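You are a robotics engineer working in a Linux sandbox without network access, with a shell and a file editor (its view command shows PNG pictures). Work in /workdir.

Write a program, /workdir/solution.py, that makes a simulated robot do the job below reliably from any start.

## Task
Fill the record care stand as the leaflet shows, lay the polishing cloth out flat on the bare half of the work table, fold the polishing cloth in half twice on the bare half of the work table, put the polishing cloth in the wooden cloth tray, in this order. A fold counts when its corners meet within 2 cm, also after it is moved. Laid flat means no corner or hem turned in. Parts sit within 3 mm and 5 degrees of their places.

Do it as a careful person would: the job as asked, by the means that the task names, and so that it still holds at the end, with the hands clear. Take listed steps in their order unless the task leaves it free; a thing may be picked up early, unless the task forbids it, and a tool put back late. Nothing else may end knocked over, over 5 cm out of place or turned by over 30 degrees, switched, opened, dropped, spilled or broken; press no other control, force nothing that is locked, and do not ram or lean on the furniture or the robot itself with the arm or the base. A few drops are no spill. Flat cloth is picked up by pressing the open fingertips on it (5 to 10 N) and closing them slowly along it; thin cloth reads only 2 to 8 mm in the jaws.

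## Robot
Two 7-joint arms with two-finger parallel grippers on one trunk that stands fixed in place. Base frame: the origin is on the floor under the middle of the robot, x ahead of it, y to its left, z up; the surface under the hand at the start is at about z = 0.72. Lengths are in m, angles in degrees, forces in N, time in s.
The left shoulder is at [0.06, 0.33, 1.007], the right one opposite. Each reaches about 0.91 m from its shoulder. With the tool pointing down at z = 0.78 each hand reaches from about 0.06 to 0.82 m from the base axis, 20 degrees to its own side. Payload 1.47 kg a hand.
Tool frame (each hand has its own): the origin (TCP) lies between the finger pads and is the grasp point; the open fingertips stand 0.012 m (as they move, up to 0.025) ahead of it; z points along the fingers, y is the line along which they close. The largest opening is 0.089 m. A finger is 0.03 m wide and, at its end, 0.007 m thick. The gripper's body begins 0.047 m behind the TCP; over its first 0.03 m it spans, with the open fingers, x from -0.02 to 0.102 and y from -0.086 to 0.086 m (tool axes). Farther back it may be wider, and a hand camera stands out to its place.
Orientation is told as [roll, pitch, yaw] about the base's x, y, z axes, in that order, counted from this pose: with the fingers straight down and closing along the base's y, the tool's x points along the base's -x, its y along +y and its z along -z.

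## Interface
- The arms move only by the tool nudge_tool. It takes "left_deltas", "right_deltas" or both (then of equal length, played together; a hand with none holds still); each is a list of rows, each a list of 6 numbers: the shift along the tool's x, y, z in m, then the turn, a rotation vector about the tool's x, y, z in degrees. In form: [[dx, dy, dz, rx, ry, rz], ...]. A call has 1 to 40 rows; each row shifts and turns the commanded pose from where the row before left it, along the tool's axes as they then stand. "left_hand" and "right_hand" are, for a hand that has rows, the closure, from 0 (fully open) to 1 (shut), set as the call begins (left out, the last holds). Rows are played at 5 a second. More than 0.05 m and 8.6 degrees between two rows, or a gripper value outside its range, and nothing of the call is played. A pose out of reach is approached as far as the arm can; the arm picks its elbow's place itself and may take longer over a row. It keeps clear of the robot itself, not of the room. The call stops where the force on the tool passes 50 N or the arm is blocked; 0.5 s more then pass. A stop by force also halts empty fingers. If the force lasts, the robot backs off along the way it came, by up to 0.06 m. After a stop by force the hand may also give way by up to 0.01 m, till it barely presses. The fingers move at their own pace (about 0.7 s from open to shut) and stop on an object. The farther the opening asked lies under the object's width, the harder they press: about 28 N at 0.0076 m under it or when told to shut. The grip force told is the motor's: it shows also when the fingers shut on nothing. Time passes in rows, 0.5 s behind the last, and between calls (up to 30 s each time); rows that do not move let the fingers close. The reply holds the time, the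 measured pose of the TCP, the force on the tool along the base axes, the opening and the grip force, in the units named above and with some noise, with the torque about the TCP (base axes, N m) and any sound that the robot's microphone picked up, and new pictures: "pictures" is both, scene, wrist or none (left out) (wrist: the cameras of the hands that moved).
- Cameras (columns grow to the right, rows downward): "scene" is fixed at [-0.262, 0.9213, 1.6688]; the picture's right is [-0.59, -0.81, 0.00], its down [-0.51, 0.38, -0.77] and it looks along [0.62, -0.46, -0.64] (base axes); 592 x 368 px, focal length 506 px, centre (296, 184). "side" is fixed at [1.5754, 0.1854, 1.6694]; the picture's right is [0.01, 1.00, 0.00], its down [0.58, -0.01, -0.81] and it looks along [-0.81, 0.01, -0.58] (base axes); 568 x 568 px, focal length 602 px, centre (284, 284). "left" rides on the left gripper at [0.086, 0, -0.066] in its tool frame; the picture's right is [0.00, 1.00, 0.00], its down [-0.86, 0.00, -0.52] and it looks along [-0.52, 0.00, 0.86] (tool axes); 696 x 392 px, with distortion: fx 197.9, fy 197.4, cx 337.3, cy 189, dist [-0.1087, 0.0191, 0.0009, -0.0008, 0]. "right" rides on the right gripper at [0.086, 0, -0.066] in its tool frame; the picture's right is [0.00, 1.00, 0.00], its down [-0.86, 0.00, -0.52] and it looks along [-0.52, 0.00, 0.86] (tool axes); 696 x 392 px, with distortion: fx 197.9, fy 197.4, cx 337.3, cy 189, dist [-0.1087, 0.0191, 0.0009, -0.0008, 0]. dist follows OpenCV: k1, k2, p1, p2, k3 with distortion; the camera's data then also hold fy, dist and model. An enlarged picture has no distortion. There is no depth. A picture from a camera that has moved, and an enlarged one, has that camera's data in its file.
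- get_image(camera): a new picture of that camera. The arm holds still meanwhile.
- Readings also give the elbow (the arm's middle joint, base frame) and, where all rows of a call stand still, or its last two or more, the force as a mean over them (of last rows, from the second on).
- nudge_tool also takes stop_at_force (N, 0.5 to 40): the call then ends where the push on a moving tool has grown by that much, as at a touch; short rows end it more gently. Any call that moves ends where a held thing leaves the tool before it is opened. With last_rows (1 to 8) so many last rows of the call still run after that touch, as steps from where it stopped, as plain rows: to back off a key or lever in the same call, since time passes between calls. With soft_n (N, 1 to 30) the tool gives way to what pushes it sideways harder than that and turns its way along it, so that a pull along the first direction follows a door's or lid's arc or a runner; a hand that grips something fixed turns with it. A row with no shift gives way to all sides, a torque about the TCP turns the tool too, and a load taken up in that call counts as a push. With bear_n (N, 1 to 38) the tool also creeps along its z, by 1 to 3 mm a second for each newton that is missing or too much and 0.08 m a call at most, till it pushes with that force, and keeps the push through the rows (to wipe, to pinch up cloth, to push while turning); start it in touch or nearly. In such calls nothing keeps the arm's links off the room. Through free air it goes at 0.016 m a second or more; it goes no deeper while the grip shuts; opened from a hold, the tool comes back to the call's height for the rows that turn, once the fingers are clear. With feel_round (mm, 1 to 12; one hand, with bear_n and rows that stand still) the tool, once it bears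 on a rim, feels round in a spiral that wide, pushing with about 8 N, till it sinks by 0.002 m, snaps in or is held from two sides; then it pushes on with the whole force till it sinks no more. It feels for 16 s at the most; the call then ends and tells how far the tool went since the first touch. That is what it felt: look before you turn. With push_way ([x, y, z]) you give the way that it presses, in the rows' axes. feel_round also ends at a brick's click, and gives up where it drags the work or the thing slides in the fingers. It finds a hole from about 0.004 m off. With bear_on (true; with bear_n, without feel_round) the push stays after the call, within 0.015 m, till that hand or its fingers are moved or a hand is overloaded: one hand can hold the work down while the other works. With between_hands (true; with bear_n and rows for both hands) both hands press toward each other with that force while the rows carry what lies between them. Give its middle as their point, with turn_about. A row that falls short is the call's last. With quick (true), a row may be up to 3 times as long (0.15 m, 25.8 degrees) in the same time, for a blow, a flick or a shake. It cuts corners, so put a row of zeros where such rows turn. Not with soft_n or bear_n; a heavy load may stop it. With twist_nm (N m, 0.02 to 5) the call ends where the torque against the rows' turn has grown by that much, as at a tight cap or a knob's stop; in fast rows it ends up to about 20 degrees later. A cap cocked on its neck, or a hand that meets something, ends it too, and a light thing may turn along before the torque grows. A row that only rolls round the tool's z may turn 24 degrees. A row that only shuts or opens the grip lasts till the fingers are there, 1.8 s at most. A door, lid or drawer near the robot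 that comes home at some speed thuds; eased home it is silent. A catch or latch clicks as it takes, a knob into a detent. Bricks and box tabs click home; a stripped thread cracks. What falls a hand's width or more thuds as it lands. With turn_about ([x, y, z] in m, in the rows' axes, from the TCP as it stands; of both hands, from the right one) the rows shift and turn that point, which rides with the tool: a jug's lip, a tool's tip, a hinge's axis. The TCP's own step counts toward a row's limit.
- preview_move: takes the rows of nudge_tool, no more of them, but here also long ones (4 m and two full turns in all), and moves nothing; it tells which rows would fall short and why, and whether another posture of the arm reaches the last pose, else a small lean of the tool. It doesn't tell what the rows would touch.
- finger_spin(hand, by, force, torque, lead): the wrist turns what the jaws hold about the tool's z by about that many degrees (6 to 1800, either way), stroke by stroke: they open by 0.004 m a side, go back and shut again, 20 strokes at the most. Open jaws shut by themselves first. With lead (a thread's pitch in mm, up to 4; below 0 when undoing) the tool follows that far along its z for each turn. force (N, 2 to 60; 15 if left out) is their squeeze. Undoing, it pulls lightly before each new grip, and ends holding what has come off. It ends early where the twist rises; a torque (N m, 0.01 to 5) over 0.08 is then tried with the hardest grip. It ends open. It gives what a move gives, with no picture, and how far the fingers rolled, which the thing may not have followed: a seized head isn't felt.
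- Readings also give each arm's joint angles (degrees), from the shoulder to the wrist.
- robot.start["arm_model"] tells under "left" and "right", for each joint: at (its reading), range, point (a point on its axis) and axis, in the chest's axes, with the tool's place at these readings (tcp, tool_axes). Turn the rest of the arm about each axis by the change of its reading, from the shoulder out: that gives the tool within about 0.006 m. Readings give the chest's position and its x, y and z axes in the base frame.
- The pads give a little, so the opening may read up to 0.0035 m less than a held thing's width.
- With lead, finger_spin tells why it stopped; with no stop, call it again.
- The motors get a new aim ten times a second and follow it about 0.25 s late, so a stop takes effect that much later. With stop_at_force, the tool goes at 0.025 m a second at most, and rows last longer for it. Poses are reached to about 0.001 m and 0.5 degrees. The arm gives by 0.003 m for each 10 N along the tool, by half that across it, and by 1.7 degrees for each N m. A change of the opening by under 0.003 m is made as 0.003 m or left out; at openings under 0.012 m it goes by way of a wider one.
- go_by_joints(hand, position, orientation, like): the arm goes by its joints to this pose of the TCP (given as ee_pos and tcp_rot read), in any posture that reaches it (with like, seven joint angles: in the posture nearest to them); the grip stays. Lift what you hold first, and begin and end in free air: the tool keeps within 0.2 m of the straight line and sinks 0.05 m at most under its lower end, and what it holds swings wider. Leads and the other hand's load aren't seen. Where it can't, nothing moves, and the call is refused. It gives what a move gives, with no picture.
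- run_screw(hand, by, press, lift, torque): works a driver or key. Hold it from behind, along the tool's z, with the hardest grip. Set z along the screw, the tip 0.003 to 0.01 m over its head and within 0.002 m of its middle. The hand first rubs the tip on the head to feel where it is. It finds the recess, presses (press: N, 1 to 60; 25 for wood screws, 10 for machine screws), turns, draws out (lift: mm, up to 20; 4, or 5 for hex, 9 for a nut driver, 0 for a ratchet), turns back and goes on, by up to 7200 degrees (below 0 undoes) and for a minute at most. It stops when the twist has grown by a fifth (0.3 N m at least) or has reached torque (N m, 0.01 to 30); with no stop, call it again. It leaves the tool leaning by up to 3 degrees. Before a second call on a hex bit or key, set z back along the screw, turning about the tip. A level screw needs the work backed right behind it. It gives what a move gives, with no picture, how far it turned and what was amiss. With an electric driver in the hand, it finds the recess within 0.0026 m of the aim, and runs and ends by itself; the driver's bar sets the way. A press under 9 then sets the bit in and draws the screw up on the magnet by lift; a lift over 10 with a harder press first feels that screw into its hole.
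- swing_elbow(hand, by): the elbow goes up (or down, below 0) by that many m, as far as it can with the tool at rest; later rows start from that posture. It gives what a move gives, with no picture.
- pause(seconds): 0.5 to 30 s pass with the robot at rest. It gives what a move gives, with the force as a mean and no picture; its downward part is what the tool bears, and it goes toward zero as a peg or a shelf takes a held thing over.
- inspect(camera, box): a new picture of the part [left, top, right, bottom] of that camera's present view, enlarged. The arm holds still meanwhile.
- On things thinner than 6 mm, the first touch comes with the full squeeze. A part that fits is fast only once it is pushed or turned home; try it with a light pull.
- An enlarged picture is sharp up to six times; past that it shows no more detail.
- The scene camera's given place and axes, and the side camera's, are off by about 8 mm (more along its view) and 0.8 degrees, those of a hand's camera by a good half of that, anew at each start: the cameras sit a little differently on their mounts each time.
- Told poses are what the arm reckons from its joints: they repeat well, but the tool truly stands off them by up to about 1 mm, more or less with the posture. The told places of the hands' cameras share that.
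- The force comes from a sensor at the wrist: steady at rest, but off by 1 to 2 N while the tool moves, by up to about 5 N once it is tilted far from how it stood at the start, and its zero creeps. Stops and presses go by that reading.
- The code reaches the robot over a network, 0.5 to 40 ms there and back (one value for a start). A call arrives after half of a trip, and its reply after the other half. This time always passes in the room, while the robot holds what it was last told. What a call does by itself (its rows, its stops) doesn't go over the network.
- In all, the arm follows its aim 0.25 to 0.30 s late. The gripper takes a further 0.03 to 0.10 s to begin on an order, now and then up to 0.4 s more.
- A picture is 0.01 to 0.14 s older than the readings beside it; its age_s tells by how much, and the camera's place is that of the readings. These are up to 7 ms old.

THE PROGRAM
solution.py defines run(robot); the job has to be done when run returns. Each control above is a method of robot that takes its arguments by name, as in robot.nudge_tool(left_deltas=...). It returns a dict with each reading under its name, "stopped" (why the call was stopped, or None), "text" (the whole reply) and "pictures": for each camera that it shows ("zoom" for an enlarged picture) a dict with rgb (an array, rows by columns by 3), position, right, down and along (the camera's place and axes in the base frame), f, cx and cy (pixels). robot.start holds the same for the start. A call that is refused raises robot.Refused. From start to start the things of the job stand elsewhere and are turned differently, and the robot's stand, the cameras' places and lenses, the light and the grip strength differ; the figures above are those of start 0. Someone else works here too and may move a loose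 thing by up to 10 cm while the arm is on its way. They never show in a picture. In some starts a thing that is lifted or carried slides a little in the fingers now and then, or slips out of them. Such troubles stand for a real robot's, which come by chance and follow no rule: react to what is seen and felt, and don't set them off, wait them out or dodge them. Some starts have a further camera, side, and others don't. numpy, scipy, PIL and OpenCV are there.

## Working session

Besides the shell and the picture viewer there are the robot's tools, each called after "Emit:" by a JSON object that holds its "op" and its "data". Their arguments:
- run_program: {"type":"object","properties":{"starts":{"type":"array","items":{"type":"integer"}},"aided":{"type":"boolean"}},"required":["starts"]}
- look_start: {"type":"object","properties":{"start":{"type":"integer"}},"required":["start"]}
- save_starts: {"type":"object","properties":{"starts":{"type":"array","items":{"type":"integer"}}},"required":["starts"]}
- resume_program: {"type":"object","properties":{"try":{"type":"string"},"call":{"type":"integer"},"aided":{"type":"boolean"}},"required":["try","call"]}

Start 0 reads:
time: 0.0
left_ee_pos: [0.3944, 0.474, 1.0973]
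left_tcp_rot: [0.0, 0.0, 0.0]
left_wrist_force: [0.1, 0.1, -0.1]
left_wrist_torque: [-0.02, 0.02, 0.0]
left_finger_gap: 0.0888
left_grip_force: 0.1
left_joint angles: [-74.7, -30.0, 37.9, 116.5, 17.9, 88.1, 138.7]
left_elbow: [0.0621, 0.2149, 1.2811]
right_ee_pos: [0.4624, 0.02, 1.07]
right_tcp_rot: [0.0, 0.0, 0.0]
right_wrist_force: [0.2, 0.0, -0.2]
right_wrist_torque: [0.0, 0.03, 0.0]
right_finger_gap: 0.0888
right_grip_force: 0.0
right_joint angles: [32.4, 11.2, 9.9, 86.5, -1.9, 82.5, -137.6]
right_elbow: [0.1461, -0.2649, 1.284]
chest position: [0.0001, 0.0001, 1.0071]
chest axes: [[1.0, -0.0002, 0.0], [0.0002, 1.0, 0.0], [0.0, 0.0, 1.0]]
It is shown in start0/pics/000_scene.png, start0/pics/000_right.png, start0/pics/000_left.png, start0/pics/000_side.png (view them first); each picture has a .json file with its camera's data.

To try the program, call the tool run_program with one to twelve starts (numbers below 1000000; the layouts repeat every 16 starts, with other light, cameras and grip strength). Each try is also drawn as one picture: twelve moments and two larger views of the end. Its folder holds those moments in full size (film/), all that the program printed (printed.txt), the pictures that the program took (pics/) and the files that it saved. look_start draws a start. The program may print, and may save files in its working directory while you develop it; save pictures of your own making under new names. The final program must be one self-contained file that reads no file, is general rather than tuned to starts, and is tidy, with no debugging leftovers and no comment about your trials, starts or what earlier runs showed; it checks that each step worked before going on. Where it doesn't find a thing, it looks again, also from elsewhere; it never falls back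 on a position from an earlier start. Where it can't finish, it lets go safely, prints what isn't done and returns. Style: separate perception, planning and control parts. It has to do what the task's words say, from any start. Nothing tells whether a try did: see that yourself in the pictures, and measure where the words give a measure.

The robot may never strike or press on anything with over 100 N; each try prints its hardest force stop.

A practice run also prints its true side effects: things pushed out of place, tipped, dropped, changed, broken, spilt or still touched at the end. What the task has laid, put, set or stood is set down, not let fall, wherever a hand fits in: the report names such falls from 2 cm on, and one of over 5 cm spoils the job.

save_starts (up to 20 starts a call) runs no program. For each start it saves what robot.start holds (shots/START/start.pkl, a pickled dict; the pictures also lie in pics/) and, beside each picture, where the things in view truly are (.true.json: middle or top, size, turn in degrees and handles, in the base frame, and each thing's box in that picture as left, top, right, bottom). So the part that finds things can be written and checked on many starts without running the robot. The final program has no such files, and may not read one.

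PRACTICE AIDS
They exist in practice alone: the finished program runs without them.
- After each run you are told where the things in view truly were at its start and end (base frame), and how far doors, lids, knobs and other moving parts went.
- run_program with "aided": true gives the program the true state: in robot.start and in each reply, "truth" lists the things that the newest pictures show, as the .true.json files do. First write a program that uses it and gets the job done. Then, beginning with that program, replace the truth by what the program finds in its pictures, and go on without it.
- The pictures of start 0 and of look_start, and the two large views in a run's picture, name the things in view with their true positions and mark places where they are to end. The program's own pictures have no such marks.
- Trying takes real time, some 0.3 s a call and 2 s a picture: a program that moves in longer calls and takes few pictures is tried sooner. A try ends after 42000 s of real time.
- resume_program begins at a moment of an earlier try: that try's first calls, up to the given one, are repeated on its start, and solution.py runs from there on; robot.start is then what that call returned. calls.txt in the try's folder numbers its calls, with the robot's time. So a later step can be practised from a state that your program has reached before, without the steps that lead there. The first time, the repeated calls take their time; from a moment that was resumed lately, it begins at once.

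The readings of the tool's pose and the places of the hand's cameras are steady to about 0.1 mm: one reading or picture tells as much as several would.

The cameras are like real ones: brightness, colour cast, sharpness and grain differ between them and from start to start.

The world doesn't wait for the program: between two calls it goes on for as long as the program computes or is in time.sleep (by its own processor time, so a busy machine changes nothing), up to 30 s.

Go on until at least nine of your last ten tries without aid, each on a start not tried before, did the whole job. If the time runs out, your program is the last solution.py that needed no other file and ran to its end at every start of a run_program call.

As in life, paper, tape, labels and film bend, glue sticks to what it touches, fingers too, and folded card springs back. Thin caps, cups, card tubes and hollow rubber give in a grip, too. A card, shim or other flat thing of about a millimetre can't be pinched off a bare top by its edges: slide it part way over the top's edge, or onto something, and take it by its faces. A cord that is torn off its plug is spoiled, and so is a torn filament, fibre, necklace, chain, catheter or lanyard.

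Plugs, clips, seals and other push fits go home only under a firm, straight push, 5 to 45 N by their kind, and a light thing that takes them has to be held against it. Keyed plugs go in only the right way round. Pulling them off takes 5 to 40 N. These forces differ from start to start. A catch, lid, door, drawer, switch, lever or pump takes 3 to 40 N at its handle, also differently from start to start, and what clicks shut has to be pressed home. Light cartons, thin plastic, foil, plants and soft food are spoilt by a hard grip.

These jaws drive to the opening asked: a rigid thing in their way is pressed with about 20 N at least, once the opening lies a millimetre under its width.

```bash
cd /workdir; ls -laR . | head -50; cat start0/pics/*.json; nproc; free -g; python3 -V; pip list 2>/dev/null
```

```text
.:
total 16
drwxr-xr-x  4 agent agent 4096 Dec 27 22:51 .
drwxr-xr-x 22 root  root  4096 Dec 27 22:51 ..
drwxr-xr-x  2 agent agent 4096 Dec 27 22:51 pics
drwxr-xr-x  3 agent agent 4096 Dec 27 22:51 start0

./pics:
total 8
drwxr-xr-x 2 agent agent 4096 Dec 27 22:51 .
drwxr-xr-x 4 agent agent 4096 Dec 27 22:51 ..

./start0:
total 12
drwxr-xr-x 3 agent agent 4096 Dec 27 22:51 .
drwxr-xr-x 4 agent agent 4096 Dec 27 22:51 ..
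drwxr-xr-x 2 agent agent 4096 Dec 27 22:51 pics

./start0/pics:
total 1628
drwxr-xr-x 2 agent agent   4096 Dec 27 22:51 .
drwxr-xr-x 3 agent agent   4096 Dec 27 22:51 ..
-rw-r--r-- 1 agent agent    274 Jan  1  1970 000_left.json
-rw-r--r-- 1 agent agent 382984 Jan  1  1970 000_left.png
-rw-r--r-- 1 agent agent    274 Jan  1  1970 000_right.json
-rw-r--r-- 1 agent agent 410810 Jan  1  1970 000_right.png
-rw-r--r-- 1 agent agent    198 Jan  1  1970 000_scene.json
-rw-r--r-- 1 agent agent 379256 Jan  1  1970 000_scene.png
-rw-r--r-- 1 agent agent    197 Jan  1  1970 000_side.json
-rw-r--r-- 1 agent agent 459987 Jan  1  1970 000_side.png
{"position": [0.3078, 0.4744, 1.1629], "right": [0.0009, 1.0, 0.0008], "down": [0.8554, -0.0012, 0.5178], "along": [0.5178, 0.0003, -0.8554], "f": 197.9, "cx": 337.3, "cy": 189.0, "fy": 197.4, "dist": [-0.1087, 0.0191, 0.0009, -0.0008, 0], "model": "radial", "age_s": 0.099}{"position": [0.3765, 0.0204, 1.1359], "right": [0.0006, 1.0, 0.0012], "down": [0.8555, -0.0011, 0.5177], "along": [0.5177, 0.0006, -0.8555], "f": 197.9, "cx": 337.3, "cy": 189.0, "fy": 197.4, "dist": [-0.1087, 0.0191, 0.0009, -0.0008, 0], "model": "radial", "age_s": 0.085}{"position": [-0.262, 0.9213, 1.6688], "right": [-0.5915, -0.8063, 0.0], "down": [-0.5135, 0.3768, -0.7709], "along": [0.6216, -0.456, -0.6369], "f": 505.5, "cx": 296.0, "cy": 184.0, "age_s": 0.096}{"position": [1.5754, 0.1854, 1.6694], "right": [0.0143, 0.9999, 0.0], "down": [0.5824, -0.0083, -0.8129], "along": [-0.8128, 0.0116, -0.5824], "f": 602.2, "cx": 284.0, "cy": 284.0, "age_s": 0.091}2
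               total        used        free      shared  buff/cache   available
Mem:               3           0           3           0           0           3
Swap:              0           0           0
Python 3.13.15
```

View /workdir/start0/pics/000_scene.png

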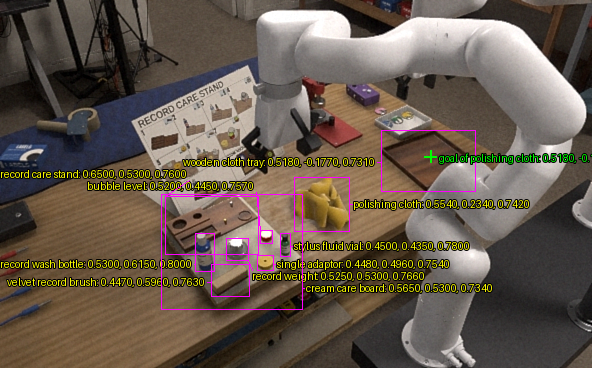

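View /workdir/start0/pics/000_right.png

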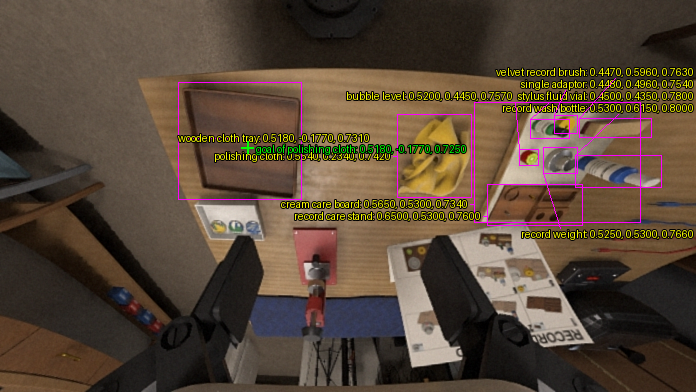

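View /workdir/start0/pics/000_left.png

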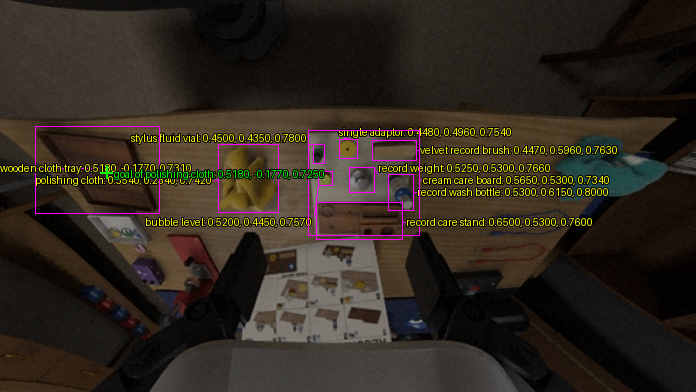

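View /workdir/start0/pics/000_side.png

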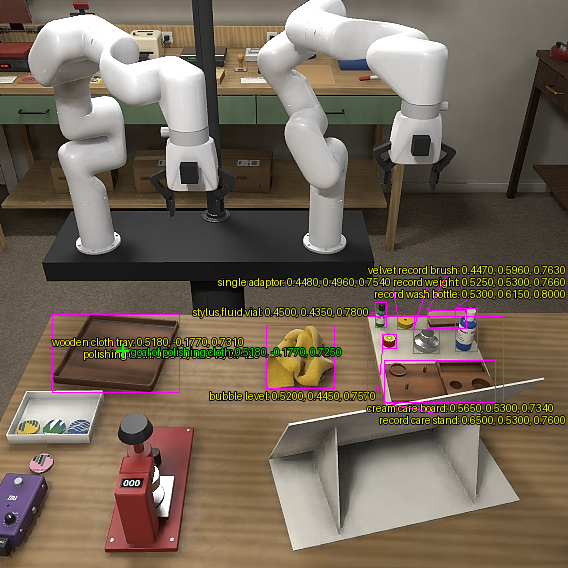

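Emit:
{"op": "save_starts", "data": {"starts": [0,1,2,3,4,5,6,7,8,9,10,11,12,13,14,15]}}

```text
shots/0: start.pkl, pics/000_scene.true.json, pics/000_right.true.json, pics/000_left.true.json, pics/000_side.true.json
shots/1: start.pkl, pics/000_scene.true.json, pics/000_right.true.json, pics/000_left.true.json, pics/000_side.true.json
shots/2: start.pkl, pics/000_scene.true.json, pics/000_right.true.json, pics/000_left.true.json, pics/000_side.true.json
shots/3: start.pkl, pics/000_scene.true.json, pics/000_right.true.json, pics/000_left.true.json, pics/000_side.true.json
shots/4: start.pkl, pics/000_scene.true.json, pics/000_right.true.json, pics/000_left.true.json, pics/000_side.true.json
shots/5: start.pkl, pics/000_scene.true.json, pics/000_right.true.json, pics/000_left.true.json, pics/000_side.true.json
shots/6: start.pkl, pics/000_scene.true.json, pics/000_right.true.json, pics/000_left.true.json, pics/000_side.true.json
shots/7: start.pkl, pics/000_scene.true.json, pics/000_right.true.json, pics/000_left.true.json, pics/000_side.true.json
shots/8: start.pkl, pics/000_scene.true.json, pics/000_right.true.json, pics/000_left.true.json, pics/000_side.true.json
shots/9: start.pkl, pics/000_scene.true.json, pics/000_right.true.json, pics/000_left.true.json, pics/000_side.true.json
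shots/10: start.pkl, pics/000_scene.true.json, pics/000_right.true.json, pics/000_left.true.json, pics/000_side.true.json
shots/11: start.pkl, pics/000_scene.true.json, pics/000_right.true.json, pics/000_left.true.json, pics/000_side.true.json
shots/12: start.pkl, pics/000_scene.true.json, pics/000_right.true.json, pics/000_left.true.json, pics/000_side.true.json
shots/13: start.pkl, pics/000_scene.true.json, pics/000_right.true.json, pics/000_left.true.json, pics/000_side.true.json
shots/14: start.pkl, pics/000_scene.true.json, pics/000_right.true.json, pics/000_left.true.json, pics/000_side.true.json
shots/15: start.pkl, pics/000_scene.true.json, pics/000_right.true.json, pics/000_left.true.json, pics/000_side.true.json
```

```bash
cd /workdir; ls shots/0 shots/0/pics; for c in scene right left side; do cat shots/0/pics/000_$c.true.json; echo; done; python3 -c "
import pickle
d=pickle.load(open('shots/0/start.pkl','rb'))
for k,v in d.items():
    if k=='pictures':
        for c,p in v.items():
            print(c,{a:(b if a!='rgb' else b.shape) for a,b in p.items()})
    else: print(k,v)
"; python3 -c "
import numpy,scipy,cv2,PIL;print(numpy.__version__,scipy.__version__,cv2.__version__,PIL.__version__)"; python3 -c "import matplotlib"; python3 -c "import mujoco"; which gcc g++ cc
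```

```text
shots/0:
pics
start.pkl

shots/0/pics:
000_left.json
000_left.png
000_left.true.json
000_right.json
000_right.png
000_right.true.json
000_scene.json
000_scene.png
000_scene.true.json
000_side.json
000_side.png
000_side.true.json
{"time_s": 0.0, "things": [{"name": "record wash bottle", "centre": [0.53, 0.615, 0.8], "size": [0.036, 0.036, 0.105], "yaw": -90.0, "tilt": 0, "foot_top_z": [0.748, 0.853], "box": [195, 233, 214, 271]}, {"name": "stylus fluid vial", "centre": [0.45, 0.435, 0.78], "size": [0.023, 0.023, 0.064], "yaw": -90.0, "tilt": 0, "foot_top_z": [0.748, 0.812], "box": [280, 233, 290, 256]}, {"name": "record weight", "centre": [0.525, 0.53, 0.766], "size": [0.056, 0.056, 0.036], "yaw": -90.0, "tilt": 0, "foot_top_z": [0.748, 0.784], "box": [226, 238, 248, 260]}, {"name": "single adaptor", "centre": [0.448, 0.496, 0.754], "size": [0.038, 0.038, 0.013], "yaw": -90.0, "tilt": 0, "foot_top_z": [0.748, 0.761], "box": [257, 255, 273, 270]}, {"name": "velvet record brush", "centre": [0.447, 0.596, 0.763], "size": [0.09, 0.028, 0.03], "yaw": -86.0, "tilt": 0, "foot_top_z": [0.748, 0.778], "box": [211, 264, 249, 296]}, {"name": "bubble level", "centre": [0.52, 0.445, 0.757], "size": [0.03, 0.03, 0.018], "yaw": -90.0, "tilt": 0, "foot_top_z": [0.748, 0.766], "box": [260, 230, 272, 243]}, {"name": "polishing cloth", "centre": [0.554, 0.234, 0.742], "corners": [[0.636, 0.168, 0.725], [0.634, 0.276, 0.728], [0.478, 0.295, 0.735], [0.455, 0.217, 0.732]], "top_z": 0.793, "own_corners": [[0.574, 0.213, 0.721], [0.636, 0.168, 0.725], [0.55, 0.274, 0.721], [0.449, 0.256, 0.721]], "lies_open": 0.21, "box": [294, 177, 349, 231]}, {"name": "bare half of the work table", "top": [0.65, 0.46, 0.72], "size": [1.66, 0.54], "yaw": -90.0}, {"name": "tray", "top": [0.518, -0.177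, 0.725], "size": [0.215, 0.215], "yaw": -98.0}, {"name": "wooden cloth tray", "centre": [0.518, -0.177, 0.731], "size": [0.225, 0.225, 0.022], "yaw": -98.0, "tilt": 0, "foot_top_z": [0.72, 0.742], "box": [381, 130, 475, 191]}, {"name": "cream care board", "centre": [0.565, 0.53, 0.734], "size": [0.24, 0.3, 0.028], "yaw": -90.0, "tilt": 0, "foot_top_z": [0.72, 0.748], "box": [161, 194, 302, 309]}, {"name": "record care stand", "centre": [0.65, 0.53, 0.76], "size": [0.216, 0.11, 0.024], "yaw": -90.0, "tilt": 0, "foot_top_z": [0.748, 0.772], "box": [165, 196, 258, 254]}]}
{"time_s": 0.0, "things": [{"name": "record wash bottle", "centre": [0.53, 0.615, 0.8], "size": [0.036, 0.036, 0.105], "yaw": -90.0, "tilt": 0, "foot_top_z": [0.748, 0.853], "box": [575, 155, 661, 187]}, {"name": "stylus fluid vial", "centre": [0.45, 0.435, 0.78], "size": [0.023, 0.023, 0.064], "yaw": -90.0, "tilt": 0, "foot_top_z": [0.748, 0.812], "box": [530, 119, 569, 138]}, {"name": "record weight", "centre": [0.525, 0.53, 0.766], "size": [0.056, 0.056, 0.036], "yaw": -90.0, "tilt": 0, "foot_top_z": [0.748, 0.784], "box": [543, 147, 577, 173]}, {"name": "single adaptor", "centre": [0.448, 0.496, 0.754], "size": [0.038, 0.038, 0.013], "yaw": -90.0, "tilt": 0, "foot_top_z": [0.748, 0.761], "box": [554, 115, 577, 133]}, {"name": "velvet record brush", "centre": [0.447, 0.596, 0.763], "size": [0.09, 0.028, 0.03], "yaw": -86.0, "tilt": 0, "foot_top_z": [0.748, 0.778], "box": [579, 118, 651, 137]}, {"name": "bubble level", "centre": [0.52, 0.445, 0.757], "size": [0.03, 0.03, 0.018], "yaw": -90.0, "tilt": 0, "foot_top_z": [0.748, 0.766], "box": [519, 149, 538, 165]}, {"name": "polishing cloth", "centre": [0.554, 0.234, 0.742], "corners": [[0.636, 0.168, 0.725], [0.634, 0.276, 0.728], [0.478, 0.295, 0.735], [0.455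, 0.217, 0.732]], "top_z": 0.793, "own_corners": [[0.574, 0.213, 0.721], [0.636, 0.168, 0.725], [0.55, 0.274, 0.721], [0.449, 0.256, 0.721]], "lies_open": 0.21, "box": [397, 114, 471, 197]}, {"name": "bare half of the work table", "top": [0.65, 0.46, 0.72], "size": [1.66, 0.54], "yaw": -90.0}, {"name": "tray", "top": [0.518, -0.177, 0.725], "size": [0.215, 0.215], "yaw": -98.0}, {"name": "wooden cloth tray", "centre": [0.518, -0.177, 0.731], "size": [0.225, 0.225, 0.022], "yaw": -98.0, "tilt": 0, "foot_top_z": [0.72, 0.742], "box": [178, 82, 301, 199]}, {"name": "cream care board", "centre": [0.565, 0.53, 0.734], "size": [0.24, 0.3, 0.028], "yaw": -90.0, "tilt": 0, "foot_top_z": [0.72, 0.748], "box": [474, 102, 640, 222]}, {"name": "record care stand", "centre": [0.65, 0.53, 0.76], "size": [0.216, 0.11, 0.024], "yaw": -90.0, "tilt": 0, "foot_top_z": [0.748, 0.772], "box": [487, 184, 582, 225]}]}
{"time_s": 0.0, "things": [{"name": "record wash bottle", "centre": [0.53, 0.615, 0.8], "size": [0.036, 0.036, 0.105], "yaw": -90.0, "tilt": 0, "foot_top_z": [0.748, 0.853], "box": [388, 174, 413, 210]}, {"name": "stylus fluid vial", "centre": [0.45, 0.435, 0.78], "size": [0.023, 0.023, 0.064], "yaw": -90.0, "tilt": 0, "foot_top_z": [0.748, 0.812], "box": [313, 144, 324, 163]}, {"name": "record weight", "centre": [0.525, 0.53, 0.766], "size": [0.056, 0.056, 0.036], "yaw": -90.0, "tilt": 0, "foot_top_z": [0.748, 0.784], "box": [349, 167, 374, 192]}, {"name": "single adaptor", "centre": [0.448, 0.496, 0.754], "size": [0.038, 0.038, 0.013], "yaw": -90.0, "tilt": 0, "foot_top_z": [0.748, 0.761], "box": [339, 139, 357, 158]}, {"name": "velvet record brush", "centre": [0.447, 0.596, 0.763], "size": [0.09, 0.028, 0.03], "yaw": -86.0, "tilt": 0, "foot_top_z": [0.748, 0.778], "box": [372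, 140, 416, 160]}, {"name": "bubble level", "centre": [0.52, 0.445, 0.757], "size": [0.03, 0.03, 0.018], "yaw": -90.0, "tilt": 0, "foot_top_z": [0.748, 0.766], "box": [318, 171, 332, 185]}, {"name": "polishing cloth", "centre": [0.554, 0.234, 0.742], "corners": [[0.636, 0.168, 0.725], [0.634, 0.276, 0.728], [0.478, 0.295, 0.735], [0.455, 0.217, 0.732]], "top_z": 0.793, "own_corners": [[0.574, 0.213, 0.721], [0.636, 0.168, 0.725], [0.55, 0.274, 0.721], [0.449, 0.256, 0.721]], "lies_open": 0.21, "box": [218, 144, 278, 212]}, {"name": "bare half of the work table", "top": [0.65, 0.46, 0.72], "size": [1.66, 0.54], "yaw": -90.0}, {"name": "tray", "top": [0.518, -0.177, 0.725], "size": [0.215, 0.215], "yaw": -98.0}, {"name": "wooden cloth tray", "centre": [0.518, -0.177, 0.731], "size": [0.225, 0.225, 0.022], "yaw": -98.0, "tilt": 0, "foot_top_z": [0.72, 0.742], "box": [35, 126, 159, 213]}, {"name": "cream care board", "centre": [0.565, 0.53, 0.734], "size": [0.24, 0.3, 0.028], "yaw": -90.0, "tilt": 0, "foot_top_z": [0.72, 0.748], "box": [308, 130, 419, 235]}, {"name": "record care stand", "centre": [0.65, 0.53, 0.76], "size": [0.216, 0.11, 0.024], "yaw": -90.0, "tilt": 0, "foot_top_z": [0.748, 0.772], "box": [316, 202, 402, 239]}]}
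{"time_s": 0.0, "things": [{"name": "record wash bottle", "centre": [0.53, 0.615, 0.8], "size": [0.036, 0.036, 0.105], "yaw": -90.0, "tilt": 0, "foot_top_z": [0.748, 0.853], "box": [455, 308, 477, 351]}, {"name": "stylus fluid vial", "centre": [0.45, 0.435, 0.78], "size": [0.023, 0.023, 0.064], "yaw": -90.0, "tilt": 0, "foot_top_z": [0.748, 0.812], "box": [375, 302, 386, 327]}, {"name": "record weight", "centre": [0.525, 0.53, 0.766], "size": [0.056, 0.056, 0.036], "yaw": -90.0, "tilt": 0, "foot_top_z": [0.748, 0.784], "box": [413, 329, 439, 353]}, {"name": "single adaptor", "centre": [0.448, 0.496, 0.754], "size": [0.038, 0.038, 0.013], "yaw": -90.0, "tilt": 0, "foot_top_z": [0.748, 0.761], "box": [397, 315, 414, 329]}, {"name": "velvet record brush", "centre": [0.447, 0.596, 0.763], "size": [0.09, 0.028, 0.03], "yaw": -86.0, "tilt": 0, "foot_top_z": [0.748, 0.778], "box": [427, 310, 466, 328]}, {"name": "bubble level", "centre": [0.52, 0.445, 0.757], "size": [0.03, 0.03, 0.018], "yaw": -90.0, "tilt": 0, "foot_top_z": [0.748, 0.766], "box": [382, 334, 396, 348]}, {"name": "polishing cloth", "centre": [0.554, 0.234, 0.742], "corners": [[0.636, 0.168, 0.725], [0.634, 0.276, 0.728], [0.478, 0.295, 0.735], [0.455, 0.217, 0.732]], "top_z": 0.793, "own_corners": [[0.574, 0.213, 0.721], [0.636, 0.168, 0.725], [0.55, 0.274, 0.721], [0.449, 0.256, 0.721]], "lies_open": 0.21, "box": [266, 325, 334, 388]}, {"name": "bare half of the work table", "top": [0.65, 0.46, 0.72], "size": [1.66, 0.54], "yaw": -90.0}, {"name": "tray", "top": [0.518, -0.177, 0.725], "size": [0.215, 0.215], "yaw": -98.0}, {"name": "wooden cloth tray", "centre": [0.518, -0.177, 0.731], "size": [0.225, 0.225, 0.022], "yaw": -98.0, "tilt": 0, "foot_top_z": [0.72, 0.742], "box": [52, 314, 179, 392]}, {"name": "cream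 care board", "centre": [0.565, 0.53, 0.734], "size": [0.24, 0.3, 0.028], "yaw": -90.0, "tilt": 0, "foot_top_z": [0.72, 0.748], "box": [367, 316, 503, 413]}, {"name": "record care stand", "centre": [0.65, 0.53, 0.76], "size": [0.216, 0.11, 0.024], "yaw": -90.0, "tilt": 0, "foot_top_z": [0.748, 0.772], "box": [384, 360, 495, 402]}]}
stopped None
text time: 0.0
left_ee_pos: [0.3944, 0.474, 1.0973]
left_tcp_rot: [0.0, 0.0, 0.0]
left_wrist_force: [0.1, 0.1, -0.1]
left_wrist_torque: [-0.02, 0.02, 0.0]
left_finger_gap: 0.0888
left_grip_force: 0.1
left_joint angles: [-74.7, -30.0, 37.9, 116.5, 17.9, 88.1, 138.7]
left_elbow: [0.0621, 0.2149, 1.2811]
right_ee_pos: [0.4624, 0.02, 1.07]
right_tcp_rot: [0.0, 0.0, 0.0]
right_wrist_force: [0.2, 0.0, -0.2]
right_wrist_torque: [0.0, 0.03, 0.0]
right_finger_gap: 0.0888
right_grip_force: 0.0
right_joint angles: [32.4, 11.2, 9.9, 86.5, -1.9, 82.5, -137.6]
right_elbow: [0.1461, -0.2649, 1.284]
chest position: [0.0001, 0.0001, 1.0071]
chest axes: [[1.0, -0.0002, 0.0], [0.0002, 1.0, 0.0], [0.0, 0.0, 1.0]]
time 0.0
left_ee_pos [0.3944, 0.474, 1.0973]
left_tcp_rot [0.0, 0.0, 0.0]
left_wrist_force [0.1, 0.1, -0.1]
left_wrist_torque [-0.02, 0.02, 0.0]
left_finger_gap 0.0888
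left_grip_force 0.1
left_joint angles [-74.7, -30.0, 37.9, 116.5, 17.9, 88.1, 138.7]
left_elbow [0.0621, 0.2149, 1.2811]
right_ee_pos [0.4624, 0.02, 1.07]
right_tcp_rot [0.0, 0.0, 0.0]
right_wrist_force [0.2, 0.0, -0.2]
right_wrist_torque [0.0, 0.03, 0.0]
right_finger_gap 0.0888
right_grip_force 0.0
right_joint angles [32.4, 11.2, 9.9, 86.5, -1.9, 82.5, -137.6]
right_elbow [0.1461, -0.2649, 1.284]
chest position [0.0001, 0.0001, 1.0071]
chest axes [[1.0, -0.0002, 0.0], [0.0002, 1.0, 0.0], [0.0, 0.0, 1.0]]
scene {'position': array([-0.262 ,  0.9213,  1.6688]), 'right': array([-0.5915, -0.8063,  0.    ]), 'down': array([-0.5135,  0.3768, -0.7709]), 'along': array([ 0.6216, -0.456 , -0.6369]), 'f': 505.5, 'cx': 296.0, 'cy': 184.0, 'age_s': 0.096, 'rgb': (368, 592, 3)}
right {'position': array([0.3765, 0.0204, 1.1359]), 'right': array([6.0e-04, 1.0e+00, 1.2e-03]), 'down': array([ 0.8555, -0.0011,  0.5177]), 'along': array([ 5.177e-01,  6.000e-04, -8.555e-01]), 'f': 197.9, 'cx': 337.3, 'cy': 189.0, 'fy': 197.4, 'dist': array([-0.1087,  0.0191,  0.0009, -0.0008,  0.    ]), 'model': 'radial', 'age_s': 0.085, 'rgb': (392, 696, 3)}
left {'position': array([0.3078, 0.4744, 1.1629]), 'right': array([9.e-04, 1.e+00, 8.e-04]), 'down': array([ 0.8554, -0.0012,  0.5178]), 'along': array([ 5.178e-01,  3.000e-04, -8.554e-01]), 'f': 197.9, 'cx': 337.3, 'cy': 189.0, 'fy': 197.4, 'dist': array([-0.1087,  0.0191,  0.0009, -0.0008,  0.    ]), 'model': 'radial', 'age_s': 0.099, 'rgb': (392, 696, 3)}
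side {'position': array([1.5754, 0.1854, 1.6694]), 'right': array([0.0143, 0.9999, 0.    ]), 'down': array([ 0.5824, -0.0083, -0.8129]), 'along': array([-0.8128,  0.0116, -0.5824]), 'f': 602.2, 'cx': 284.0, 'cy': 284.0, 'age_s': 0.091, 'rgb': (568, 568, 3)}
arm_model {'left': {'at': [-74.66, -30.02, 37.94, 116.47, 17.92, 88.09, 138.72], 'range': [[-175.0, 175.0], [-116.0, 118.0], [-175.0, 175.0], [-3.0, 181.0], [-175.0, 175.0], [-95.0, 178.0], [-175.0, 175.0]], 'point': [[0.06, 0.33, 0.0], [0.06, 0.33, 0.0], [0.0212, 0.1886, 0.2537], [0.0618, 0.2147, 0.2744], [0.3367, 0.424, 0.3369], [0.3367, 0.424, 0.3369], [0.3939, 0.4742, 0.24]], 'axis': [[0.0, 0.0, -1.0], [-0.9644, 0.2646, 0.0], [0.1324, 0.4825, -0.8658], [-0.6197, 0.722, 0.3076], [-0.7515, -0.6589, 0.0327], [-0.6593, 0.7519, 0.0001], [-0.0004, -0.0004, 1.0]], 'slides': [False, False, False, False, False, False, False], 'tcp': [0.394, 0.4742, 0.0902], 'tool_axes': [[-1.0, 0.0006, -0.0004], [0.0006, 1.0, 0.0004], [0.0004, 0.0004, -1.0]]}, 'right': {'at': [32.39, 11.18, 9.91, 86.45, -1.91, 82.48, -137.63], 'range': [[-175.0, 175.0], [-116.0, 118.0], [-175.0, 175.0], [-3.0, 181.0], [-175.0, 175.0], [-95.0, 178.0], [-175.0, 175.0]], 'point': [[0.06, -0.33, 0.0], [0.06, -0.33, 0.0], [0.108, -0.2996, 0.2874], [0.146, -0.2648, 0.2774], [0.4061, -0.0311, 0.3097], [0.4061, -0.0311, 0.3097], [0.4623, 0.0202, 0.2128]], 'axis': [[0.0, 0.0, 1.0], [-0.5356, 0.8445, 0.0], [0.1637, 0.1038, 0.981], [-0.6702, 0.7415, 0.0334], [0.7327, 0.6681, -0.1299], [-0.6737, 0.739, 0.0002], [0.0006, 0.0009, -1.0]], 'slides': [False, False, False, False, False, False, False], 'tcp': [0.4624, 0.0203, 0.063], 'tool_axes': [[-1.0, 0.0002, -0.0006], [0.0002, 1.0, 0.0009], [0.0006, 0.0009, -1.0]]}}
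2.3.5 1.16.1 4.12.0 12.3.0Traceback (most recent call last):
  File "<string>", line 1, in <module>
    import matplotlib
ModuleNotFoundError: No module named 'matplotlib'
which: no gcc in (/usr/local/sbin:/usr/local/bin:/usr/sbin:/usr/bin:/sbin:/bin)
which: no g++ in (/usr/local/sbin:/usr/local/bin:/usr/sbin:/usr/bin:/sbin:/bin)
which: no cc in (/usr/local/sbin:/usr/local/bin:/usr/sbin:/usr/bin:/sbin:/bin)
```

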